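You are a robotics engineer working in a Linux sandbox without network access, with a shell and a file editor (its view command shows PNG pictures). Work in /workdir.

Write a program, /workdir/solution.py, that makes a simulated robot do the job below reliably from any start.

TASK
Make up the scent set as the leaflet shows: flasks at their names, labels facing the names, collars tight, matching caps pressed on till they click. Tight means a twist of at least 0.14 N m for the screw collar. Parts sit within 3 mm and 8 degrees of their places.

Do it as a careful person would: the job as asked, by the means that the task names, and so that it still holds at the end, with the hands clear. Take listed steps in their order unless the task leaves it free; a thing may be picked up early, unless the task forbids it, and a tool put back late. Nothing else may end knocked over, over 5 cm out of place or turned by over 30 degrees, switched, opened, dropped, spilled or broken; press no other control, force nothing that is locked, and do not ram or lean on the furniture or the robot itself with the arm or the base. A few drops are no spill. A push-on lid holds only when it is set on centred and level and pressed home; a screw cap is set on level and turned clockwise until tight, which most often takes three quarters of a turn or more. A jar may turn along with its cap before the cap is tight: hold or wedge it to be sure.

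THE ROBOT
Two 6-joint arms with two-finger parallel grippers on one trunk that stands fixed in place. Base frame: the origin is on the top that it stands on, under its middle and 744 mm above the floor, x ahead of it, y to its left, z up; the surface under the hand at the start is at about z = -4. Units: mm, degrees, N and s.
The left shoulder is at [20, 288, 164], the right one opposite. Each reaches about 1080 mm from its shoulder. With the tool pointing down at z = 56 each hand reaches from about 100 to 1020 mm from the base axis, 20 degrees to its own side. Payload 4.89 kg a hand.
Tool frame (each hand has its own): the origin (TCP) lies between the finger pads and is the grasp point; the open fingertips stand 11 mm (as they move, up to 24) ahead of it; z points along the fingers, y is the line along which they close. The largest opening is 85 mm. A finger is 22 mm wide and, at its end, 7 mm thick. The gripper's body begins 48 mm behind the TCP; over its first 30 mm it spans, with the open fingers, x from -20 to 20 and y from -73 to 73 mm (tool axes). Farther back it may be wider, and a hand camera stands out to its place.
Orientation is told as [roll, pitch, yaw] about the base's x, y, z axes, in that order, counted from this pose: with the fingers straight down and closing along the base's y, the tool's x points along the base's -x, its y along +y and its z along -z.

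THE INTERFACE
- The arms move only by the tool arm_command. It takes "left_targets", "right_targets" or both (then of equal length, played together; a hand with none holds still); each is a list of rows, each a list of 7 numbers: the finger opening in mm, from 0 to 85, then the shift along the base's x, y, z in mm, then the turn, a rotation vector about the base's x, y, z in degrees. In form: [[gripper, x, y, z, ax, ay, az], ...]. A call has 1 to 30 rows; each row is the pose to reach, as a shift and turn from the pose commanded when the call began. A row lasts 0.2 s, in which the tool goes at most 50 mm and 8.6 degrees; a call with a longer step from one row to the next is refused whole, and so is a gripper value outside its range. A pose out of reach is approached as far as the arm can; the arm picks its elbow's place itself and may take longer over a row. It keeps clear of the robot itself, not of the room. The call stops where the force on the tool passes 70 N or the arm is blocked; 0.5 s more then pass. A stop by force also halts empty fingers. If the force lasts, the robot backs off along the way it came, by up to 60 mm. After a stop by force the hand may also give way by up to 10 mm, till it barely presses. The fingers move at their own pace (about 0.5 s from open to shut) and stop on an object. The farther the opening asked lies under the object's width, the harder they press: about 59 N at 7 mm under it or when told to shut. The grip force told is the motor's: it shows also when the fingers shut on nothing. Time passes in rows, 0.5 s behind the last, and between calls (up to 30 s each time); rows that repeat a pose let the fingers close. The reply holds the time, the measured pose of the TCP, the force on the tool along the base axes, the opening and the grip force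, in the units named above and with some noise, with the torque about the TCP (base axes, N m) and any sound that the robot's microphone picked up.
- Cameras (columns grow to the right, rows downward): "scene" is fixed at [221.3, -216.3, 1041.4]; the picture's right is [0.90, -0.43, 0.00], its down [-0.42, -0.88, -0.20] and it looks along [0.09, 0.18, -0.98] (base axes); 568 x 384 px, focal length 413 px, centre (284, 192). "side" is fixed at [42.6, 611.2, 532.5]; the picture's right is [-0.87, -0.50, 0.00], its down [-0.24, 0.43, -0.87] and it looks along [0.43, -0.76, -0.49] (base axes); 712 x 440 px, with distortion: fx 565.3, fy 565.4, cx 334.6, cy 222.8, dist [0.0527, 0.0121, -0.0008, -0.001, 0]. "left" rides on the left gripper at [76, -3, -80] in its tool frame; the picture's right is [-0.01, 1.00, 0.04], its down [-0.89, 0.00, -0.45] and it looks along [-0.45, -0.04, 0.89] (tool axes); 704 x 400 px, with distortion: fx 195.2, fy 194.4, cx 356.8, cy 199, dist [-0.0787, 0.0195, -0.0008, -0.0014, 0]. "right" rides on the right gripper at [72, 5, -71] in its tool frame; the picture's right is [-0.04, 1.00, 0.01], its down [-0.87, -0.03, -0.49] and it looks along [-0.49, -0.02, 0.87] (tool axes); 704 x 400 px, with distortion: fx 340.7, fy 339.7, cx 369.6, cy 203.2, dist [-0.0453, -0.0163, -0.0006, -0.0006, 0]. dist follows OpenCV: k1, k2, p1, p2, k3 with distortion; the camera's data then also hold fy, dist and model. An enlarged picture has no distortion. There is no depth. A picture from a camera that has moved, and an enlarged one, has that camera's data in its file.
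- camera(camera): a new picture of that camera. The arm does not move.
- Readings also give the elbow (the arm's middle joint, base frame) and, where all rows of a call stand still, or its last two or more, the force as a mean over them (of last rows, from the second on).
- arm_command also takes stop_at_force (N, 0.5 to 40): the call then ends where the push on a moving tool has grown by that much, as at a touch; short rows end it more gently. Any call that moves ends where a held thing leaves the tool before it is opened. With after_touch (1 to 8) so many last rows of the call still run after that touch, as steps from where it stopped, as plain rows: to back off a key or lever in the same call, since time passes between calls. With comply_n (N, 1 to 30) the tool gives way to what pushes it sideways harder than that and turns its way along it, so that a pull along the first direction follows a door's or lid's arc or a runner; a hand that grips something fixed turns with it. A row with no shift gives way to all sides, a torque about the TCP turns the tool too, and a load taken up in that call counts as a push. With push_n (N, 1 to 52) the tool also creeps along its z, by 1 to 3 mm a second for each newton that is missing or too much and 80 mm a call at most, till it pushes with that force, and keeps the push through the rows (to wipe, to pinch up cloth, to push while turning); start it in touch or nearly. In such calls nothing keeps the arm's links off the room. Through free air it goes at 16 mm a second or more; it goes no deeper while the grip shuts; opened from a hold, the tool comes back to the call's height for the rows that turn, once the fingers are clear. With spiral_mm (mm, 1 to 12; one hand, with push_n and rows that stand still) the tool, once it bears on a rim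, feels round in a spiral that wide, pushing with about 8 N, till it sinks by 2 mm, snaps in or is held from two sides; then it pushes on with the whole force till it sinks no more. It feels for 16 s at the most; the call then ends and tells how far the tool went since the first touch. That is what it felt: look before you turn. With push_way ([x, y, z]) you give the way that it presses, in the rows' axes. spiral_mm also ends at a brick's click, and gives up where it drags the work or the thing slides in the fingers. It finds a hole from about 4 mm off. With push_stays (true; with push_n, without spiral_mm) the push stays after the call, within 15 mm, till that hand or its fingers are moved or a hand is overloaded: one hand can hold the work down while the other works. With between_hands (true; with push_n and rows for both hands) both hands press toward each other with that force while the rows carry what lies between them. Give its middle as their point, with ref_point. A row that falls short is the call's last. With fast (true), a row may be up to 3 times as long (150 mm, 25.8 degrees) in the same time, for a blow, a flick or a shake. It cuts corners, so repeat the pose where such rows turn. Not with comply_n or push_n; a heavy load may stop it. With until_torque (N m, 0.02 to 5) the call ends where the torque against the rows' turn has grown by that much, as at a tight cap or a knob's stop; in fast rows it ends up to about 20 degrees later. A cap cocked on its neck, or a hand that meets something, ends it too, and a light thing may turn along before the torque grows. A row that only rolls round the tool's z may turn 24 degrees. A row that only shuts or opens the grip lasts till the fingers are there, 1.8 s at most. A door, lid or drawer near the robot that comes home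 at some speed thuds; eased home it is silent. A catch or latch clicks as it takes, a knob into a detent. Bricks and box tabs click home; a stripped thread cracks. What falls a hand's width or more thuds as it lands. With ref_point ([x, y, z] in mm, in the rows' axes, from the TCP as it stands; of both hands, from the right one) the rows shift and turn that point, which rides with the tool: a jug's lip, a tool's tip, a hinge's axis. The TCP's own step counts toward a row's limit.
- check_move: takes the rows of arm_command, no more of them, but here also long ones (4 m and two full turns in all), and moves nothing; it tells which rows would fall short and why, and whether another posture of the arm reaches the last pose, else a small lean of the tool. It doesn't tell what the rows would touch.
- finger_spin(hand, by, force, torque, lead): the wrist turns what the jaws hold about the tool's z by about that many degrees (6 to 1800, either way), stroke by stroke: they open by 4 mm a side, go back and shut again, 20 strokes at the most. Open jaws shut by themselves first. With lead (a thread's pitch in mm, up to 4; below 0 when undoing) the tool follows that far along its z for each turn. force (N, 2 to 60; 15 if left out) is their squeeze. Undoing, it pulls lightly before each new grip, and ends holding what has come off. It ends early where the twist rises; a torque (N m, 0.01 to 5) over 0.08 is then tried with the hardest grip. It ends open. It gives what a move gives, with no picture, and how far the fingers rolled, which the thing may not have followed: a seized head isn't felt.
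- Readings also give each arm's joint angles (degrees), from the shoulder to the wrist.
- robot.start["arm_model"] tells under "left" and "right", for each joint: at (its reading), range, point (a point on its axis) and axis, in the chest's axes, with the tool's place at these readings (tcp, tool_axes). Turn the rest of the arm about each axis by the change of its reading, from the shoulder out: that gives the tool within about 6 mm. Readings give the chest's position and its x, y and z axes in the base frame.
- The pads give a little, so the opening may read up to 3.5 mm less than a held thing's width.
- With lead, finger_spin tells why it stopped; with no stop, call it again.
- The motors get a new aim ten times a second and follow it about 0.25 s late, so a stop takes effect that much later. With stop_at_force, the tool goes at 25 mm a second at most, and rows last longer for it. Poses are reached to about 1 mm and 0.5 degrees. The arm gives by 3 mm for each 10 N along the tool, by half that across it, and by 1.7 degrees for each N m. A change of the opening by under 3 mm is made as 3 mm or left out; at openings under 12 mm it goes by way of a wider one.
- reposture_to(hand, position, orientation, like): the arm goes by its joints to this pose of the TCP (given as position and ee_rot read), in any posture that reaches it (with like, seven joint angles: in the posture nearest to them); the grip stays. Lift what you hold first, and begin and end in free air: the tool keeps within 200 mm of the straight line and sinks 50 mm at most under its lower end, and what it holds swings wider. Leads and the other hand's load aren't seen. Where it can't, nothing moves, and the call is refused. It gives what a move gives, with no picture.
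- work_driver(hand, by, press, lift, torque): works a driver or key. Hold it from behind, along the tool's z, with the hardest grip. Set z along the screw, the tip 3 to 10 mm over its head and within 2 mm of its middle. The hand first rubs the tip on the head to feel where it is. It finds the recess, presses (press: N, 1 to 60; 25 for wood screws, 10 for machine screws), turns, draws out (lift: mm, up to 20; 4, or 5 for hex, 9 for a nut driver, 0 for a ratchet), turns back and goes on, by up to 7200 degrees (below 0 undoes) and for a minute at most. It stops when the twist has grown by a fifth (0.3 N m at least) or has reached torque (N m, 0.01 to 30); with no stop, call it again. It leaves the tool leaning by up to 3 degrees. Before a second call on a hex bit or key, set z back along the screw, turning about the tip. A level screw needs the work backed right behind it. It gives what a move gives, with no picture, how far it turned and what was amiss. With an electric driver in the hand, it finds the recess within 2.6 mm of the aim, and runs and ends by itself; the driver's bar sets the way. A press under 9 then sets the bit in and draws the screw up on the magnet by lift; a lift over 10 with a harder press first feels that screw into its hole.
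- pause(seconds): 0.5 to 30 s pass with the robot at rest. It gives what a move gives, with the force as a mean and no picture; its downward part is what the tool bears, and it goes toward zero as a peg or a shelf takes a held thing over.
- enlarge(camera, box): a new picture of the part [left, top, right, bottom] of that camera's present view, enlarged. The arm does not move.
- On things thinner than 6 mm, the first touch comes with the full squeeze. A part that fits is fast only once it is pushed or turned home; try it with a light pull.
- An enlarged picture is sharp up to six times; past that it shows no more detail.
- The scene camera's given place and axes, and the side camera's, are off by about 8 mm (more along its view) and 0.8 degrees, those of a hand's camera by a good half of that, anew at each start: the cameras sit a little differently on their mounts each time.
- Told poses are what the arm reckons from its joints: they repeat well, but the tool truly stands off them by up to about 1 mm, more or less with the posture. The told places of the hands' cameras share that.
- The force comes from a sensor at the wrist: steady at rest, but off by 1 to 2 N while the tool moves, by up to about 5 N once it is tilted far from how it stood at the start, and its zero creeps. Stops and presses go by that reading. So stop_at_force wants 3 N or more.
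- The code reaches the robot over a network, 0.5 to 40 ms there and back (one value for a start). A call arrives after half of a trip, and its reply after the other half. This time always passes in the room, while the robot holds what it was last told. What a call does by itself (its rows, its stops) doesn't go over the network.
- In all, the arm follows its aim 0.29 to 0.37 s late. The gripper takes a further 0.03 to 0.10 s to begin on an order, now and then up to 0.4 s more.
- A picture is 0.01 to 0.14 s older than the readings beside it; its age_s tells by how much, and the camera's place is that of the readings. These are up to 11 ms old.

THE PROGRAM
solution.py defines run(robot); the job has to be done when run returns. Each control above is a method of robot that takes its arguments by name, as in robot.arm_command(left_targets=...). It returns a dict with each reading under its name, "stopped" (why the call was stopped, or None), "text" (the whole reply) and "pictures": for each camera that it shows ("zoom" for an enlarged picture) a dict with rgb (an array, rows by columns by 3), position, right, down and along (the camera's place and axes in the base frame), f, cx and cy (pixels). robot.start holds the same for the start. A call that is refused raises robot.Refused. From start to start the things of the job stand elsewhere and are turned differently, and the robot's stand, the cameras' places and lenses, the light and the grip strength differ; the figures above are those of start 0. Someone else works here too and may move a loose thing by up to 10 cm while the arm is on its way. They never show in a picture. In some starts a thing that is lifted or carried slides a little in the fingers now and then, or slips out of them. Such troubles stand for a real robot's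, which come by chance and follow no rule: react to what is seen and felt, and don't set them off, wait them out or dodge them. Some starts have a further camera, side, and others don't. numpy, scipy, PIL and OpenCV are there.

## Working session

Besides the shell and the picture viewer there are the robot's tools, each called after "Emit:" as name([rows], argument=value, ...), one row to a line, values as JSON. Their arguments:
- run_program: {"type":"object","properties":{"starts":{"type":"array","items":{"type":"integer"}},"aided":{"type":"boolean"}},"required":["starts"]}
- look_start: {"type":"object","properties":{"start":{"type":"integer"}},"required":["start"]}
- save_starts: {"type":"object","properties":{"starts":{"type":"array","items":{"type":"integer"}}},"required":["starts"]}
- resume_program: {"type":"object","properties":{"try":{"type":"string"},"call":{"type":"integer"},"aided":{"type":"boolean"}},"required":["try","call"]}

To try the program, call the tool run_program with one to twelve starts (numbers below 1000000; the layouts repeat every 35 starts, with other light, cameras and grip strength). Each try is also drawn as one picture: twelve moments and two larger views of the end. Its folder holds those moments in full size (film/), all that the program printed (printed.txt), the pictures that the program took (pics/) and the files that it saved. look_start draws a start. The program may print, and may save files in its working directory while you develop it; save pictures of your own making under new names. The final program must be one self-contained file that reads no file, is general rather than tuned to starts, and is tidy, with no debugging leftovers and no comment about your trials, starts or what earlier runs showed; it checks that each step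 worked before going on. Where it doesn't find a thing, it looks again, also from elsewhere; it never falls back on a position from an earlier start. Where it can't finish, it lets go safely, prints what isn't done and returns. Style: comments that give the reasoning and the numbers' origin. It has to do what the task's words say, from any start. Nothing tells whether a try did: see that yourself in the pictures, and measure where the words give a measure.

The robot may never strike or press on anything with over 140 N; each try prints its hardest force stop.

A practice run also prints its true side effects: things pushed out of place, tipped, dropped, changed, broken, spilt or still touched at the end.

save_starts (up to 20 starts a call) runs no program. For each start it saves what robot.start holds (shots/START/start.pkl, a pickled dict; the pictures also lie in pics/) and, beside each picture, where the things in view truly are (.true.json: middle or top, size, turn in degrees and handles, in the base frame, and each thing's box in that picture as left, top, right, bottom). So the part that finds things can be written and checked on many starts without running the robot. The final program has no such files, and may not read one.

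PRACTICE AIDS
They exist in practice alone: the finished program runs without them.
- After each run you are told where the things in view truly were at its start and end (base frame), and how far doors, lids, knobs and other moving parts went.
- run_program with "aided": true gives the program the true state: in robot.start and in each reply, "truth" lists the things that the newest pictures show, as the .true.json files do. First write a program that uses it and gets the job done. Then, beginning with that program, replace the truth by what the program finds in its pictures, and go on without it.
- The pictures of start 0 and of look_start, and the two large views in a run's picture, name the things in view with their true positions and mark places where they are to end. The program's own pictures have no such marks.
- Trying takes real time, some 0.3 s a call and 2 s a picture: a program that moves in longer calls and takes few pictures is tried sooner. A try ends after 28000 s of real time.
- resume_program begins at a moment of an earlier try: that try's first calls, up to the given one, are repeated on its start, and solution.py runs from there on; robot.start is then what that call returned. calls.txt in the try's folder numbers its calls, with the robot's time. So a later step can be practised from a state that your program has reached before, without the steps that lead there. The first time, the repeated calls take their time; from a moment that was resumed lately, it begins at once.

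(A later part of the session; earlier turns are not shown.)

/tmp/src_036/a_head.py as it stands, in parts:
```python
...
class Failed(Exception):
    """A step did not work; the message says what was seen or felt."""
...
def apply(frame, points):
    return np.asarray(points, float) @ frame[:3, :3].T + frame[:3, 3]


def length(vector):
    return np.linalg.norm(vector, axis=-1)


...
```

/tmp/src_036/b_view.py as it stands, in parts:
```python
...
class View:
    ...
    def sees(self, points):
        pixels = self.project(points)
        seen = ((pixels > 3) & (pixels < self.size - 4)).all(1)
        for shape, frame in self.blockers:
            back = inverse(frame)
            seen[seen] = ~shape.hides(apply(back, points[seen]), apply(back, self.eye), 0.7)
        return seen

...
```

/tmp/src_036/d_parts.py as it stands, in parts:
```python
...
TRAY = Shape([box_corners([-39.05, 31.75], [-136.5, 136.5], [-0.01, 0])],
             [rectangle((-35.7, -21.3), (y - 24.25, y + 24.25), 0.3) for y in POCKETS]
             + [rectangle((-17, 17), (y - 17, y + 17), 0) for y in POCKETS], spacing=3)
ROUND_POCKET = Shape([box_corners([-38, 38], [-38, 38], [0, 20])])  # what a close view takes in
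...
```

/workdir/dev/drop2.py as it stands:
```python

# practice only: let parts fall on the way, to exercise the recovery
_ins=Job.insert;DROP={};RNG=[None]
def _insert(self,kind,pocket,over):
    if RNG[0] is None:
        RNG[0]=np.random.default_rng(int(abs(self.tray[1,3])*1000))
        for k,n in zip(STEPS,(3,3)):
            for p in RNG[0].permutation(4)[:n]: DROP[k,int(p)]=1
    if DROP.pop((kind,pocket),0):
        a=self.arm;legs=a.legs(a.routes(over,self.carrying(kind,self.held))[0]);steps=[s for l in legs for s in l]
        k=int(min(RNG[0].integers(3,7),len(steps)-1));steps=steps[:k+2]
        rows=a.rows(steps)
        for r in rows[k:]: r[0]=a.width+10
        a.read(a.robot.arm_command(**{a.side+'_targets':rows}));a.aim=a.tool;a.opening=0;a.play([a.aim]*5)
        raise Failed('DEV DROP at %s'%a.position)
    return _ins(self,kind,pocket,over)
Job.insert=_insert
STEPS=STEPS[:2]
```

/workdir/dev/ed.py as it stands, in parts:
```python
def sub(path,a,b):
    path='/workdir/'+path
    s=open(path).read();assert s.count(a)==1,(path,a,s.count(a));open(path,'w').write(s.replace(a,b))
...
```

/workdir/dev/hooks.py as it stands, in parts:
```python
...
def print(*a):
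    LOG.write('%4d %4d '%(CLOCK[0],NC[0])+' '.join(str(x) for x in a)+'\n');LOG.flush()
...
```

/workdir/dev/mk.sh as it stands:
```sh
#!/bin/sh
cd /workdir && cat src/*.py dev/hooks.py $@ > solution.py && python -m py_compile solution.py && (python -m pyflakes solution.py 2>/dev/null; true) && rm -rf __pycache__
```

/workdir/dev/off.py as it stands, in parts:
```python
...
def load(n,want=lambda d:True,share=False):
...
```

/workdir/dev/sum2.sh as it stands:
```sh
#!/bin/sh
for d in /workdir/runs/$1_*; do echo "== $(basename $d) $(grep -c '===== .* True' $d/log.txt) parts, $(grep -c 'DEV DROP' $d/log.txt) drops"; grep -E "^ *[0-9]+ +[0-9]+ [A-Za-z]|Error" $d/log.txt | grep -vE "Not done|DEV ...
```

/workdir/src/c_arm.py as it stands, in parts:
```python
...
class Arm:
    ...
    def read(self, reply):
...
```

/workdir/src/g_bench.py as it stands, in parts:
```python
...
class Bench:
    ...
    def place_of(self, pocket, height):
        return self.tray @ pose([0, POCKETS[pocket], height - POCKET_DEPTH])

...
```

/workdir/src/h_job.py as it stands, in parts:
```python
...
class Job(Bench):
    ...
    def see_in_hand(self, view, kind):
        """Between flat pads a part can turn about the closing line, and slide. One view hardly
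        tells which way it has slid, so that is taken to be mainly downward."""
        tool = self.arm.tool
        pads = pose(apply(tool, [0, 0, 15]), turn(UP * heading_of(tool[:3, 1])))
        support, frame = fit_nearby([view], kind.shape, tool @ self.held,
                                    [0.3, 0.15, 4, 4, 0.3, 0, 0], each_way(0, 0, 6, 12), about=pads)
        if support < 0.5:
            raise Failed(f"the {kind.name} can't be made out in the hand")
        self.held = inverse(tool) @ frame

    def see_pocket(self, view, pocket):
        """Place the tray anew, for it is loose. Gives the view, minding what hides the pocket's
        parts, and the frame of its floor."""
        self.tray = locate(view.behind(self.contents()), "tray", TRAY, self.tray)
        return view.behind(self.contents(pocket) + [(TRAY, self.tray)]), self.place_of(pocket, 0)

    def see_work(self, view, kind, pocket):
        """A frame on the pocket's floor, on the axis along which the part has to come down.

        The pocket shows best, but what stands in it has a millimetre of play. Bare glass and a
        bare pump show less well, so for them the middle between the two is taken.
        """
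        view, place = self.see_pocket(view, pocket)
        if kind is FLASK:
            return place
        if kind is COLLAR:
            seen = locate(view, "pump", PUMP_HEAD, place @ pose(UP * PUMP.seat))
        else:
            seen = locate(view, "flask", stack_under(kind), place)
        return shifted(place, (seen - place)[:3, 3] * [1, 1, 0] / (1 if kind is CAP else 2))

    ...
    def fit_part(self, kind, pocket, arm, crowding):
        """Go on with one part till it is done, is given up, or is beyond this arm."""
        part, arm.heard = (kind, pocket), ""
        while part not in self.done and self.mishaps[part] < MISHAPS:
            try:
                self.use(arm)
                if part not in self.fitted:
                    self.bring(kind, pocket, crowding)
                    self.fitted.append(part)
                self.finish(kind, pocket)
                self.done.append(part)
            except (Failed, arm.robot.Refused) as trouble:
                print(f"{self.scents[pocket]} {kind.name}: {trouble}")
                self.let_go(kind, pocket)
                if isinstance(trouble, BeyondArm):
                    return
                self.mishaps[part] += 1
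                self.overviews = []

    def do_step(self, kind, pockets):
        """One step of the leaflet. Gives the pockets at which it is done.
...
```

```bash
cd /workdir && python - <<'E'
exec(open('/workdir/dev/ed.py').read())
sub('src/h_job.py','''        bare pump show less well, so for them the middle between the two is taken.
        """
        view, place = self.see_pocket(view, pocket)
''','''        bare pump show less well, so for them the middle between the two is taken. From a hand
        that leans, the pocket may be out of view; a pump's thin tube goes in all the same.
        """
        if not view.sees(apply(self.place_of(pocket, 0), ROUND_POCKET.points)).any():
            return self.place_of(pocket, 0)
        view, place = self.see_pocket(view, pocket)
''')
sub('src/h_job.py','''        if support < 0.5:
            raise Failed(f"the {kind.name} can't be made out in the hand")''','''        if support < 0.4:
            raise Failed(f"the {kind.name} can't be made out in the hand")''')
sub('src/h_job.py','''            self.overviews = []
            for pocket in pockets:
''','''            self.overviews, self.blocked = [], []
            for pocket in pockets[::-near.mirror]:  # the easiest is kept for the last part
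''')
E
python - <<'E'
exec(open('/workdir/dev/off.py').read())
for v in load((40,179),lambda d:d['n'] in (250,276,296,340)): print(v.n,v.sees(apply(place(v.d,3),ROUND_POCKET.points)).sum(),v.sees(apply(v.d['tray'],TRAY.points)).sum())
import collections
C=collections.Counter()
for s in (140,143,146,149,151):
  for v in load((30,s),lambda d:d['tag']=='line_up'):
    p=int(np.argmin([length((place(v.d,p)-v.arm.tool)[:2,3]) for p in range(4)]))
    C[s,int(v.sees(apply(place(v.d,p),ROUND_POCKET.points)).sum())]+=1
print(C)
E
```

```text
250 0 0
276 0 0
296 0 0
340 0 0
Counter({(143, 8): 12, (151, 8): 12, (140, 8): 11, (146, 8): 11, (149, 8): 10, (140, 4): 4, (143, 4): 4, (146, 6): 4, (149, 4): 4, (151, 6): 4, (140, 6): 1, (146, 7): 1, (149, 7): 1, (149, 6): 1})
```

```bash
cd /workdir && awk 'length>100' src/*.py; dev/mk.sh dev/drop2.py
```

```text
(no output)
```

Emit:
run_program(starts=[171,179,180,66,181,182,183], aided=true)

```text
start 171: the program ran to its end; ended at 1351 s after 1441 calls; force stops 0; side effects: none; picture: runs/041_start171/film.png
truly, at the start (base frame, mm): rose flask middle [262.0, 504.0, 10.0], turned -170.0 degrees; spray pump middle [419.0, 419.0, 49.0], turned 47.0 degrees; violet flask middle [156.0, 379.0, 27.0], turned -71.0 degrees; spray pump middle [423.0, 371.0, 49.0], turned -85.0 degrees; lime flask middle [334.0, 310.0, 38.0], turned -50.0 degrees; spray pump middle [427.0, 323.0, 49.0], turned 129.0 degrees; amber flask middle [214.0, 407.0, 38.0], turned 22.0 degrees; spray pump middle [430.0, 275.0, 49.0], turned -85.0 degrees; screw collar middle [280.0, -71.0, 15.0], turned -85.0 degrees; pink flask cap middle [442.0, -164.0, 19.0], turned 106.0 degrees; screw collar middle [433.0, 78.0, 15.0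], turned 85.0 degrees; purple flask cap middle [278.0, -168.0, 19.0], turned 103.0 degrees; screw collar middle [347.0, -65.0, 15.0], turned -85.0 degrees; green flask cap middle [424.0, -105.0, 19.0], turned -174.0 degrees; screw collar middle [352.0, -128.0, 15.0], turned -85.0 degrees; orange flask cap middle [391.0, 54.0, 19.0], turned -121.0 degrees
truly, at the end (base frame, mm): rose flask middle [285.0, 212.0, 48.0], turned -85.0 degrees; spray pump middle [290.0, 147.0, 66.0], turned -58.0 degrees; violet flask middle [290.0, 147.0, 48.0], turned -85.0 degrees; spray pump middle [297.0, 81.0, 66.0], turned -72.0 degrees; lime flask middle [296.0, 81.0, 48.0], turned -85.0 degrees; spray pump middle [301.0, 16.0, 66.0], turned 110.0 degrees; amber flask middle [301.0, 16.0, 48.0], turned -86.0 degrees; spray pump middle [285.0, 212.0, 66.0], turned 171.0 degrees; screw collar middle [280.0, -71.0, 15.0], turned -85.0 degrees; pink flask cap middle [442.0, -164.0, 19.0], turned 106.0 degrees; screw collar middle [433.0, 78.0, 15.0], turned 85.0 degrees; purple flask cap middle [278.0, -168.0, 19.0], turned 103.0 degrees; screw collar middle [347.0, -65.0, 15.0], turned -86.0 degrees; green flask cap middle [424.0, -105.0, 19.0], turned -174.0 degrees; screw collar middle [352.0, -128.0, 15.0], turned -85.0 degrees; orange flask cap middle [375.0, -48.0, 17.0], turned -108.0 degrees

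start 179: the program ran to its end; ended at 1295 s after 1146 calls; force stops 0; side effects: none; picture: runs/041_start179/film.png
truly, at the start (base frame, mm): rose flask middle [347.0, 304.0, 24.0], turned -23.0 degrees; spray pump middle [427.0, 200.0, 44.0], turned -89.0 degrees; violet flask middle [258.0, 98.0, 34.0], turned -109.0 degrees; spray pump middle [428.0, 152.0, 44.0], turned -89.0 degrees; lime flask middle [337.0, 99.0, 34.0], turned -54.0 degrees; spray pump middle [428.0, 105.0, 44.0], turned -89.0 degrees; amber flask middle [281.0, 215.0, 34.0], turned -82.0 degrees; spray pump middle [429.0, 58.0, 44.0], turned -89.0 degrees; screw collar middle [258.0, -271.0, 11.0], turned -89.0 degrees; pink flask cap middle [385.0, -268.0, 15.0], turned 140.0 degrees; screw collar middle [259.0, -333.0, 11.0], turned -89.0 degrees; purple flask cap middle [445.0, -161.0, 15.0], turned -6.0 degrees; screw collar middle [325.0, -270.0, 11.0], turned -89.0 degrees; green flask cap middle [399.0, -492.0, 5.0], turned 67.0 degrees; screw collar middle [326.0, -332.0, 11.0], turned -89.0 degrees; orange flask cap middle [395.0, -306.0, 15.0], turned 72.0 degrees
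truly, at the end (base frame, mm): rose flask middle [282.0, 6.0, 44.0], turned -89.0 degrees; spray pump middle [282.0, -123.0, 62.0], turned -149.0 degrees; violet flask middle [283.0, -59.0, 44.0], turned -89.0 degrees; spray pump middle [282.0, -58.0, 62.0], turned -180.0 degrees; lime flask middle [283.0, -123.0, 44.0], turned -89.0 degrees; spray pump middle [284.0, -187.0, 62.0], turned -157.0 degrees; amber flask middle [284.0, -187.0, 44.0], turned -89.0 degrees; spray pump middle [281.0, 6.0, 62.0], turned 149.0 degrees; screw collar middle [258.0, -271.0, 11.0], turned -89.0 degrees; pink flask cap middle [385.0, -268.0, 15.0], turned 140.0 degrees; screw collar middle [259.0, -333.0, 11.0], turned -89.0 degrees; purple flask cap middle [445.0, -161.0, 15.0], turned -6.0 degrees; screw collar middle [325.0, -270.0, 11.0], turned -89.0 degrees; green flask cap middle [399.0, -492.0, 5.0], turned 67.0 degrees; screw collar middle [326.0, -332.0, 11.0], turned -89.0 degrees; orange flask cap middle [395.0, -306.0, 15.0], turned 72.0 degrees

start 180: the program ran to its end; ended at 1960 s after 1723 calls; force stops 0; side effects: none; picture: runs/041_start180/film.png
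truly, at the start (base frame, mm): rose flask middle [302.0, 181.0, 27.0], turned 114.0 degrees; spray pump middle [441.0, 70.0, 48.0], turned 74.0 degrees; violet flask middle [249.0, 98.0, 38.0], turned 174.0 degrees; spray pump middle [438.0, 23.0, 48.0], turned -92.0 degrees; lime flask middle [344.0, -26.0, 38.0], turned -57.0 degrees; spray pump middle [436.0, -25.0, 48.0], turned -92.0 degrees; amber flask middle [225.0, 140.0, 38.0], turned 20.0 degrees; spray pump middle [434.0, -73.0, 48.0], turned -92.0 degrees; screw collar middle [244.0, -394.0, 15.0], turned -92.0 degrees; pink flask cap middle [426.0, -335.0, 19.0], turned -111.0 degrees; screw collar middle [241.0, -456.0, 15.0], turned -92.0 degrees; purple flask cap middle [353.0, -376.0, 19.0], turned -32.0 degrees; screw collar middle [342.0, -476.0, 15.0], turned 153.0 degrees; green flask cap middle [381.0, -543.0, 19.0], turned -84.0 degrees; screw collar middle [308.0, -459.0, 15.0], turned -92.0 degrees; orange flask cap middle [429.0, -427.0, 19.0], turned 165.0 degrees
truly, at the end (base frame, mm): rose flask middle [283.0, -117.0, 47.0], turned -93.0 degrees; spray pump middle [274.0, -312.0, 65.0], turned 44.0 degrees; violet flask middle [280.0, -181.0, 47.0], turned -92.0 degrees; spray pump middle [277.0, -246.0, 65.0], turned -73.0 degrees; lime flask middle [278.0, -246.0, 47.0], turned -93.0 degrees; spray pump middle [280.0, -180.0, 65.0], turned 31.0 degrees; amber flask middle [275.0, -312.0, 47.0], turned -93.0 degrees; spray pump middle [283.0, -117.0, 65.0], turned -48.0 degrees; screw collar middle [244.0, -394.0, 15.0], turned -92.0 degrees; pink flask cap middle [426.0, -335.0, 19.0], turned -111.0 degrees; screw collar middle [241.0, -456.0, 15.0], turned -92.0 degrees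; purple flask cap middle [353.0, -376.0, 19.0], turned -32.0 degrees; screw collar middle [342.0, -476.0, 15.0], turned 153.0 degrees; green flask cap middle [381.0, -543.0, 19.0], turned -84.0 degrees; screw collar middle [308.0, -459.0, 15.0], turned -92.0 degrees; orange flask cap middle [429.0, -427.0, 19.0], turned 165.0 degrees

start 66: the program ran to its end; ended at 2189 s after 2107 calls; force stops 0; side effects: none; picture: runs/041_start66/film.png
truly, at the start (base frame, mm): rose flask middle [263.0, 506.0, 10.0], turned -172.0 degrees; spray pump middle [419.0, 419.0, 49.0], turned 47.0 degrees; violet flask middle [165.0, 382.0, 27.0], turned -68.0 degrees; spray pump middle [423.0, 371.0, 49.0], turned -85.0 degrees; lime flask middle [334.0, 310.0, 38.0], turned -50.0 degrees; spray pump middle [427.0, 323.0, 49.0], turned 129.0 degrees; amber flask middle [214.0, 407.0, 38.0], turned 22.0 degrees; spray pump middle [430.0, 275.0, 49.0], turned -85.0 degrees; screw collar middle [280.0, -71.0, 15.0], turned -85.0 degrees; pink flask cap middle [442.0, -164.0, 19.0], turned 106.0 degrees; screw collar middle [433.0, 78.0, 15.0], turned 85.0 degrees; purple flask cap middle [278.0, -168.0, 19.0], turned 103.0 degrees; screw collar middle [347.0, -65.0, 15.0], turned -85.0 degrees; green flask cap middle [424.0, -105.0, 19.0], turned -174.0 degrees; screw collar middle [352.0, -128.0, 15.0], turned -85.0 degrees; orange flask cap middle [391.0, 54.0, 19.0], turned -121.0 degrees
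truly, at the end (base frame, mm): rose flask middle [285.0, 212.0, 48.0], turned -85.0 degrees; spray pump middle [284.0, 212.0, 66.0], turned 127.0 degrees; violet flask middle [290.0, 147.0, 48.0], turned -85.0 degrees; spray pump middle [295.0, 82.0, 66.0], turned 5.0 degrees; lime flask middle [295.0, 81.0, 48.0], turned -85.0 degrees; spray pump middle [301.0, 16.0, 66.0], turned 115.0 degrees; amber flask middle [301.0, 16.0, 48.0], turned -85.0 degrees; spray pump middle [289.0, 146.0, 66.0], turned 80.0 degrees; screw collar middle [280.0, -71.0, 15.0], turned -85.0 degrees; pink flask cap middle [442.0, -164.0, 19.0], turned 106.0 degrees; screw collar middle [433.0, 78.0, 15.0], turned 85.0 degrees; purple flask cap middle [278.0, -168.0, 19.0], turned 103.0 degrees; screw collar middle [347.0, -65.0, 15.0], turned -85.0 degrees; green flask cap middle [424.0, -105.0, 19.0], turned -174.0 degrees; screw collar middle [352.0, -128.0, 15.0], turned -85.0 degrees; orange flask cap middle [391.0, 54.0, 19.0], turned -121.0 degrees

start 181: the program ran to its end; ended at 1158 s after 1030 calls; force stops 0; side effects: none; picture: runs/041_start181/film.png
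truly, at the start (base frame, mm): rose flask middle [336.0, 287.0, 42.0], turned -21.0 degrees; spray pump middle [428.0, 264.0, 53.0], turned 21.0 degrees; violet flask middle [209.0, 248.0, 42.0], turned -80.0 degrees; spray pump middle [425.0, 214.0, 53.0], turned -101.0 degrees; lime flask middle [325.0, 167.0, 42.0], turned -59.0 degrees; spray pump middle [421.0, 165.0, 53.0], turned -79.0 degrees; amber flask middle [260.0, 325.0, 42.0], turned -69.0 degrees; spray pump middle [393.0, 107.0, 49.0], turned 154.0 degrees; screw collar middle [210.0, -211.0, 18.0], turned -94.0 degrees; pink flask cap middle [335.0, -292.0, 22.0], turned -152.0 degrees; screw collar middle [195.0, -308.0, 18.0], turned 174.0 degrees; purple flask cap middle [257.0, -322.0, 22.0], turned 97.0 degrees; screw collar middle [319.0, -150.0, 18.0], turned 132.0 degrees; green flask cap middle [448.0, -134.0, 22.0], turned -26.0 degrees; screw collar middle [359.0, -324.0, 18.0], turned -1.0 degrees; orange flask cap middle [369.0, -206.0, 22.0], turned -55.0 degrees
truly, at the end (base frame, mm): rose flask middle [260.0, 74.0, 52.0], turned -94.0 degrees; spray pump middle [254.0, 8.0, 70.0], turned 1.0 degrees; violet flask middle [255.0, 8.0, 52.0], turned -94.0 degrees; spray pump middle [260.0, 74.0, 70.0], turned -70.0 degrees; lime flask middle [250.0, -59.0, 52.0], turned -94.0 degrees; spray pump middle [250.0, -59.0, 70.0], turned 146.0 degrees; amber flask middle [245.0, -126.0, 52.0], turned -94.0 degrees; spray pump middle [246.0, -126.0, 70.0], turned 57.0 degrees; screw collar middle [210.0, -211.0, 18.0], turned -94.0 degrees; pink flask cap middle [335.0, -292.0, 22.0], turned -152.0 degrees; screw collar middle [195.0, -308.0, 18.0], turned 174.0 degrees; purple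 flask cap middle [257.0, -322.0, 22.0], turned 97.0 degrees; screw collar middle [319.0, -150.0, 18.0], turned 132.0 degrees; green flask cap middle [448.0, -134.0, 22.0], turned -26.0 degrees; screw collar middle [359.0, -324.0, 18.0], turned -1.0 degrees; orange flask cap middle [369.0, -206.0, 22.0], turned -55.0 degrees

start 182: the program ran to its end; ended at 1466 s after 1459 calls; force stops 0; side effects: none; picture: runs/041_start182/film.png
truly, at the start (base frame, mm): rose flask middle [246.0, 395.0, 42.0], turned -97.0 degrees; spray pump middle [450.0, 387.0, 53.0], turned 8.0 degrees; violet flask middle [268.0, 289.0, 42.0], turned -112.0 degrees; spray pump middle [448.0, 338.0, 53.0], turned -92.0 degrees; lime flask middle [350.0, 286.0, 42.0], turned -57.0 degrees; spray pump middle [447.0, 288.0, 53.0], turned -125.0 degrees; amber flask middle [313.0, 430.0, 42.0], turned -108.0 degrees; spray pump middle [445.0, 239.0, 53.0], turned 15.0 degrees; screw collar middle [251.0, -98.0, 18.0], turned -92.0 degrees; pink flask cap middle [423.0, -33.0, 22.0], turned 169.0 degrees; screw collar middle [247.0, -205.0, 18.0], turned -9.0 degrees; purple flask cap middle [396.0, -252.0, 22.0], turned -57.0 degrees; screw collar middle [365.0, -75.0, 18.0], turned 14.0 degrees; green flask cap middle [343.0, -201.0, 22.0], turned -175.0 degrees; screw collar middle [480.0, -112.0, 18.0], turned -53.0 degrees; orange flask cap middle [401.0, -153.0, 22.0], turned 37.0 degrees
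truly, at the end (base frame, mm): rose flask middle [289.0, 191.0, 52.0], turned -92.0 degrees; spray pump middle [286.0, 123.0, 71.0], turned -75.0 degrees; violet flask middle [287.0, 123.0, 52.0], turned -92.0 degrees; spray pump middle [284.0, 56.0, 71.0], turned -59.0 degrees; lime flask middle [285.0, 56.0, 52.0], turned -92.0 degrees; spray pump middle [282.0, -11.0, 71.0], turned 119.0 degrees; amber flask middle [283.0, -11.0, 52.0], turned -91.0 degrees; spray pump middle [290.0, 191.0, 71.0], turned 29.0 degrees; screw collar middle [251.0, -98.0, 18.0], turned -92.0 degrees; pink flask cap middle [423.0, -33.0, 22.0], turned 169.0 degrees; screw collar middle [247.0, -205.0, 18.0], turned -9.0 degrees; purple flask cap middle [396.0, -252.0, 22.0], turned -57.0 degrees; screw collar middle [365.0, -75.0, 18.0], turned 14.0 degrees; green flask cap middle [343.0, -201.0, 22.0], turned -175.0 degrees; screw collar middle [480.0, -112.0, 18.0], turned -53.0 degrees; orange flask cap middle [401.0, -153.0, 22.0], turned 37.0 degrees

start 183: the program ran to its end; ended at 1188 s after 1140 calls; force stops 0; side effects: none; picture: runs/041_start183/film.png
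truly, at the start (base frame, mm): rose flask middle [317.0, 258.0, 39.0], turned -111.0 degrees; spray pump middle [396.0, 239.0, 50.0], turned -90.0 degrees; violet flask middle [220.0, 135.0, 39.0], turned -110.0 degrees; spray pump middle [397.0, 190.0, 50.0], turned -90.0 degrees; lime flask middle [302.0, 135.0, 39.0], turned -55.0 degrees; spray pump middle [397.0, 141.0, 50.0], turned -90.0 degrees; amber flask middle [236.0, 239.0, 39.0], turned 46.0 degrees; spray pump middle [397.0, 92.0, 50.0], turned -90.0 degrees; screw collar middle [217.0, -248.0, 15.0], turned -90.0 degrees; pink flask cap middle [316.0, -228.0, 20.0], turned 63.0 degrees; screw collar middle [218.0, -312.0, 15.0], turned -90.0 degrees; purple flask cap middle [273.0, -333.0, 20.0], turned -60.0 degrees; screw collar middle [437.0, -188.0, 15.0], turned 15.0 degrees; green flask cap middle [339.0, -311.0, 20.0], turned -166.0 degrees; screw collar middle [376.0, -392.0, 15.0], turned -170.0 degrees; orange flask cap middle [419.0, -254.0, 20.0], turned 72.0 degrees
truly, at the end (base frame, mm): rose flask middle [244.0, 39.0, 49.0], turned -90.0 degrees; spray pump middle [245.0, -29.0, 68.0], turned -115.0 degrees; violet flask middle [245.0, -29.0, 49.0], turned -90.0 degrees; spray pump middle [246.0, -163.0, 68.0], turned -75.0 degrees; lime flask middle [245.0, -95.0, 49.0], turned -90.0 degrees; spray pump middle [245.0, -95.0, 68.0], turned -167.0 degrees; amber flask middle [246.0, -162.0, 49.0], turned -90.0 degrees; spray pump middle [244.0, 38.0, 68.0], turned -179.0 degrees; screw collar middle [217.0, -248.0, 15.0], turned -90.0 degrees; pink flask cap middle [316.0, -228.0, 20.0], turned 63.0 degrees; screw collar middle [218.0, -312.0, 15.0], turned -90.0 degrees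; purple flask cap middle [273.0, -333.0, 20.0], turned -60.0 degrees; screw collar middle [437.0, -188.0, 15.0], turned 15.0 degrees; green flask cap middle [339.0, -311.0, 20.0], turned -166.0 degrees; screw collar middle [376.0, -392.0, 15.0], turned -170.0 degrees; orange flask cap middle [419.0, -254.0, 20.0], turned 72.0 degrees
```

```bash
cd /workdir && cat src/*.py > solution.py; dev/sum2.sh 041 12
```

```text
== 041_start171 8 parts, 6 drops
== 041_start179 8 parts, 6 drops
1132  rose pump: the pump is not seen in its place
== 041_start180 8 parts, 6 drops
100  amber flask: the hand met something on its way down to the flask
994  amber pump: the left hand gets no grasp that will fit the pump
1283  violet pump: the left hand gets no grasp that will fit the pump
1575  amber pump: the left hand gets no grasp that will fit the pump
1876  amber pump: the right hand finds no pump that it can get at
== 041_start181 8 parts, 6 drops
== 041_start182 8 parts, 6 drops
438  violet flask: the hand met something on its way down to the flask
1346  rose pump: the hand met something on its way down to the pump
== 041_start183 8 parts, 6 drops
388  violet flask: the flask is not seen in its place
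== 041_start66 8 parts, 6 drops
560  lime flask: the left hand gets no grasp that will fit the flask
941  rose flask: the left hand finds no flask that it can get at
1795  rose pump: the hand met something on its way down to the pump
```

```bash
cd /workdir && python - <<'E'
import ast,re,collections
s=open('solution.py').read();t=ast.parse(s)
words=collections.Counter(re.findall(r'[A-Za-z_]\w*',re.sub(r'#.*','',re.sub(r'""".*?"""','',s,flags=re.S))))
defs=[n.name for n in ast.walk(t) if isinstance(n,(ast.FunctionDef,ast.ClassDef))]
defs+=[x.id for n in t.body if isinstance(n,ast.Assign) for x in ast.walk(n.targets[0]) if isinstance(x,ast.Name)]
defs+=[a.asname or a.name for n in t.body if isinstance(n,(ast.Import,ast.ImportFrom)) for a in n.names]
print('unused',[d for d in defs if words[d]<2])
for f in ast.walk(t):
    if isinstance(f,ast.FunctionDef):
        st={x.id for x in ast.walk(f) if isinstance(x,ast.Name) and isinstance(x.ctx,ast.Store)}|{a.arg for a in f.args.args}
        ld={x.id for x in ast.walk(f) if isinstance(x,ast.Name) and isinstance(x.ctx,ast.Load)}
        if st-ld-{'_','self'}:print(f.name,st-ld-{'_','self'})
print(len(s.splitlines()),[l for l in s.splitlines() if re.search(r'truth|trial|DEV|debug|open\(|pickle|\bstarts?\b.*#|#.*\bstarts?\b|#.*\bruns?\b',l)])
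E
sed -n '/def edges/,$p' src/b_view.py; sed -n '/^def attitude_groups/,$p' src/e_see.py
```

```text
unused ['run']
1760 ['        trial = fit(views, shape, varied(frame, change, about), spread, reaches, about)', '        if merit(*trial) > to_beat:', '            best, to_beat = trial, merit(*trial)', '    # Its side walls are bright too and pull the rough match aside, so start beside it as well.', '    trials = [(0.0, None, 0.0)]', '        trials.append(judge(views, kind, 0.3, standing, floor))', '        trials += [judge(views, kind, cover - handicap, rough, floor)', '        score, frame, cover = best_of(trials)', '            trials += [judge(views, kind, cover, other, floor) for other in others]', '        if best_of(trials)[0] > 0.72:', '    return best_of(trials)[:2]']
    def edges(self, shape, frame, reach):
        """Look across the shape's outline, by reach to each side, for steps in colour."""
        local, tangents = shape.outline(apply(inverse(frame), self.eye))
        seen = self.sees(apply(frame, local))
        local, tangents = local[seen], tangents[seen]
        if len(local) < 8:
            return None
        points = apply(frame, local)
        pixels, density = self.project(points), self.pixels_per_mm(points)
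        along = unit(self.project(apply(frame, local + 0.1 * tangents)) - pixels)
        across = along[:, ::-1] * [1, -1]
        half = int(reach * density.max()) + 3
        offsets = np.arange(-half - 1, half + 2)
        line = pixels[:, None] + offsets[:, None] * across[:, None]
        colours = np.mean([self.sample(self.rgb, line + (side * density[:, None] * along)[:, None])
                           for side in (-0.5, 0, 0.5)], axis=0)
        # The plain step places an edge without bias; as a share of the brightness, it
        # rates edges in shade and in light alike.
        change = colours[:, 2:] - colours[:, :-2]
        step = length(change)
        contrast = length(change / (colours[:, 1:-1] + 20))[:, 1:-1]
        before, at, after = step[:, :-2], step[:, 1:-1], step[:, 2:]
        peaks = (at >= before) & (at > after) & (contrast > 0.035)
        place = offsets[2:-2] + (before - after) / np.minimum(2 * (before - 2 * at + after), -1e-6)
        away = place / (reach * density[:, None] + 1)
        worth = np.where(peaks, np.sqrt(contrast) * np.exp(-np.minimum(away ** 2, 50)), 0)
        best = np.arange(len(local)), worth.argmax(1)
        strength = np.where(peaks[best], np.minimum(contrast[best] / 0.12, 1), 0)
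        found = pixels + across * np.where(peaks[best], place[best], 0)[:, None]
        return Edges(self, local, found, across / density[:, None], strength)


class Edges:
    """Where one view shows the edges that belong to points of a shape."""

    def __init__(self, view, points, pixels, mm_across, strength):
        self.view, self.points, self.pixels = view, points, pixels
        self.mm_across, self.strength = mm_across, strength

    def misses(self, frame):
        pixels = self.view.project(apply(frame, self.points))
        return ((pixels - self.pixels) * self.mm_across).sum(1)


def varied(frame, change, about=None):
    """The frame after a shift, a turn and a growth (percent). They are told in the pose
    'about', or else along the base's axes from the frame's origin."""
    about = pose(frame[:3, 3]) if about is None else rigid(about)
    step = pose(change[:3], turn(change[3:6]) * (1 + change[6] / 100))
    return about @ step @ inverse(about) @ frame


NEAR = 4, 3, 2, 1.2, 0.7, 0.6  # how far a fit looks for edges, round by round


def fit(views, shape, frame, spread, reaches=NEAR, about=None):
    """Move the shape till its outline lies on the views' edges.

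    spread tells how far the first guess may be off in each entry of varied(); 0 is fixed.
    Gives the support (the share of the outline that has an edge under it) and the frame.
    """
    basis = np.diag(np.array(spread, float))[:, np.flatnonzero(spread)]
    state = np.zeros(basis.shape[1])

    def at(state):
        return varied(frame, basis @ state, about)

    for reach in reaches:
        found = [edges for view in views if (edges := view.edges(shape, at(state), reach))]
        if not found:
            return 0.0, frame

        def misses(state):
            moved = at(state)
            return np.concatenate([edges.misses(moved) for edges in found])

        strength = np.concatenate([edges.strength for edges in found])
        state = solve(misses, state, strength, reach / 3)
    return np.mean(strength * (np.abs(misses(state)) < reaches[-1] * 0.8)), at(state)


def fit_nearby(views, shape, frame, spread, changes, reaches=NEAR, about=None):
    """Like fit, but unless that sits well at once, also from these changes of the frame.
    They count only where they do clearly better, and not just by hiding some of the outline."""
    def merit(support, fitted):
        return (support - 0.5) * len(shape.outline(apply(inverse(fitted), views[0].eye))[0])

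    best = fit(views, shape, frame, spread, reaches, about)
    to_beat = merit(best[0] + 0.05, best[1])
    for change in changes:
        if best[0] > 0.85:
            break
        trial = fit(views, shape, varied(frame, change, about), spread, reaches, about)
        if merit(*trial) > to_beat:
            best, to_beat = trial, merit(*trial)
    return best


def each_way(*steps):
    """Changes for varied(): one step at a time, forth and back."""
    changes = np.eye(7)[:len(steps)] * np.array(steps)[:, None]
    return [sign * change for change in changes if change.any() for sign in (1, -1)]


def solve(misses, state, strength, tolerance):
    """Gauss-Newton with Cauchy weights; the state has a unit prior about zero."""
    for _ in range(4):
        miss = misses(state)
        slopes = np.column_stack([(misses(state + step) - miss) * 100
                                  for step in np.eye(len(state)) / 100])
        weighted = slopes.T * strength / (1 + (miss / tolerance) ** 2)
        state = state - np.linalg.solve(weighted @ slopes + 0.2 * np.eye(len(state)),
                                        weighted @ miss + 0.2 * state)
    return state


def slide(view, shape, frames, evidence, reach, grain=1.0):
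    """Slide each frame level to where its silhouette best covers the evidence.

    evidence is a picture from 0 to 1. Gives a (score, frame) pair for each frame; the score is
    the mean evidence inside the silhouette less that in a band round it, as far as seen.
    """
    middle = shape.points.mean(0)
    zoom = 1 / (grain * view.pixels_per_mm(apply(frames[0], middle)))
    clear = view.unblocked()
    layers = [cv2.resize(np.float32(layer), None, fx=zoom, fy=zoom, interpolation=cv2.INTER_AREA)
              for layer in (evidence * clear, clear)]
    play, results = int(reach / grain), []
    for frame in frames:
        pixels = np.clip(view.project(apply(frame, shape.points)), -view.size, 2 * view.size)
        corner = (pixels.min(0) * zoom).astype(int) - 6
        size = (pixels.max(0) * zoom).astype(int) + 7 - corner
        inside = np.float32(view.silhouette(shape, frame, zoom, corner, size))
        band = cv2.dilate(inside, np.ones((9, 9))) - inside
        cut = np.column_stack([np.eye(2), play - corner])
        windows = [cv2.warpAffine(layer, cut, tuple(size + 2 * play)) for layer in layers]
        means = []
        for area in (inside, band):
            total, seen = (cv2.matchTemplate(window, area, cv2.TM_CCORR) for window in windows)
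            means.append(total / np.maximum(seen, area.sum() / 2 + 1))
        _, score, _, best = cv2.minMaxLoc(means[0] - 0.7 * means[1])
        old = apply(frame, middle)
        new = view.at_height(view.project(old) + (np.array(best) - play) / zoom, old[2])
        results.append((score, shifted(frame, new - old)))
    return results


def ranked(results):
    return sorted(results, key=lambda result: -result[0])


def best_of(results):
    return ranked(results)[0]


def attitude_groups(kind):
    """Lists of like attitudes: first standing and lying, then propped up on something."""
    spins = range(0, 90, 22) if kind is FLASK else [0]
    quarters = range(0, 360, 90)
    plain = [([0], 0, range(0, 90, 10) if kind is FLASK else [0])]
    plain += [(range(yaw, yaw + 90, 9), 90, [0]) for yaw in quarters]
    if kind is not PUMP:  # the others can stand on their heads
        plain.append(([0], 180, spins))
    propped = [(range(yaw, yaw + 90, 23), tilt, spins) for tilt in (20, 45, 70) for yaw in quarters]
    for groups in (plain, propped):
        yield [[turn(UP * yaw) @ turn([tilt, 0, 0]) @ turn(UP * spin)
                for yaw in yaws for spin in spins] for yaws, tilt, spins in groups]


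def judge(views, kind, cover, rough, floor):
    """Fit a rough pose. Gives a score from 0 to 1, the frame, and the cover that it began with."""
    support, frame = fit_nearby(views, showing(kind, rough), rough,
                                [3, 3, 3, 4, 4, 4 * (kind is FLASK), 0], each_way(3, 3, 3),
                                about=rough @ pose(UP * kind.heart))
    score = 0.75 * support + 0.25 * cover
    if kind is CAP:
        score -= 0.15 * (1 - banded(views, frame))
    if kind is FLASK and not necked(views, frame):
        score -= 0.15
    borne = -16 < lowest(kind.shape, frame) - floor[2, 3] < 65  # from the table to the rack
    return borne * score, frame, cover


def identify(views, kind, tint, point, floor):
    """How a part near this point stands or lies. Gives a score from 0 to 1 and the frame."""
    evidences = [tinted(view, tint) for view in views]
    trials = [(0.0, None, 0.0)]
    if kind is PUMP:  # in the rack it mirrors the wood, and may hardly look pale
        standing = pose(point, floor[:3, :3]) @ pose(-UP * kind.heart)
        trials.append(judge(views, kind, 0.3, standing, floor))
    for handicap, groups in zip((0, 0.12), attitude_groups(kind)):
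        roughs = [rough for attitudes in groups for rough in
                  rough_poses(views, evidences, kind, point, floor[:3, :3] @ attitudes)[:2]]
        trials += [judge(views, kind, cover - handicap, rough, floor)
                   for cover, rough in ranked(roughs)[:12] if cover > 0.15]
        score, frame, cover = best_of(trials)
        if 0.4 < score < 0.8:
            # Where a view is misled, the part lies along another's line of sight, or end for end.
            others = [shifted(frame, unit(view.eye - frame[:3, 3]) * step)
                      for view in views for step in (-8, 8)]
            others.append(frame @ pose(UP * 2 * kind.heart, turn([180, 0, 0])))
            trials += [judge(views, kind, cover, other, floor) for other in others]
        if best_of(trials)[0] > 0.72:
            break
    return best_of(trials)[:2]


def locate(view, name, shape, frame):
    """Where a thing stands that is known to a few millimetres, and to its height exactly."""
    support, frame = fit_nearby([view], shape, frame, [2, 2, 0, 0, 0, 1, 0], each_way(3, 3))
    if support < 0.5:
        raise Failed(f"the {name} is no longer where it was")
    return frame


def straightened(kind, frame):
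    """The frame set upright, if it is off that by no more than a fit's noise."""
    tilt = swing(frame[:3, 2], UP)
    if length(tilt) > (1.8 if kind is PUMP else 4):
        return frame
    return varied(frame, [0, 0, 0, *tilt, 0], pose(apply(frame, UP * kind.heart)))


def bears_label(views, flask):
    """Whether the flask's -x face has the label, or None if no view shows that face.

    The glass mirrors the ground, so colour doesn't tell. But down a bare face the colour runs
    smoothly (it ripples by under 0.035), while paper and print make it jump (by over 0.09).
    """
    points, ripples = apply(flask, LABEL), []
    for view in views:
        facing = -unit(view.eye - points.mean(0)) @ unit(flask[:3, 0])
        if facing > 0.2 and view.sees(points).mean() > 0.8:
            profile = np.log(view.colours_at(points) + 20).reshape(10, -1, 3).mean(0)
            ripple = profile - ndimage.gaussian_filter1d(profile, 2.5, axis=0, mode="nearest")
            ripples.append((facing, length(ripple[3:-3]).mean()))
    return bool(best_of(ripples)[1] > 0.055) if ripples else None


def labelled(views, flask):
    """The flask's frame turned so that its label is on -x, or None if the views can't tell."""
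    faces = [flask @ pose(axes=turn(UP * angle)) for angle in range(0, 360, 90)]
    labels = [bears_label(views, face) for face in faces]
    for mark in (True, None):  # the face that shows it, else the only one that isn't seen
        if mark in labels:
            return faces[labels.index(mark)] if labels.count(mark) == 1 else None
    return None
```

```bash
cd /workdir && cat src/*.py | cmp - solution.py && md5sum solution.py && rm -rf /tmp/src_042 && cp -r src /tmp/src_042
```

```text
c281dec20ebccb1bbb50af04ffd92343  solution.py
```

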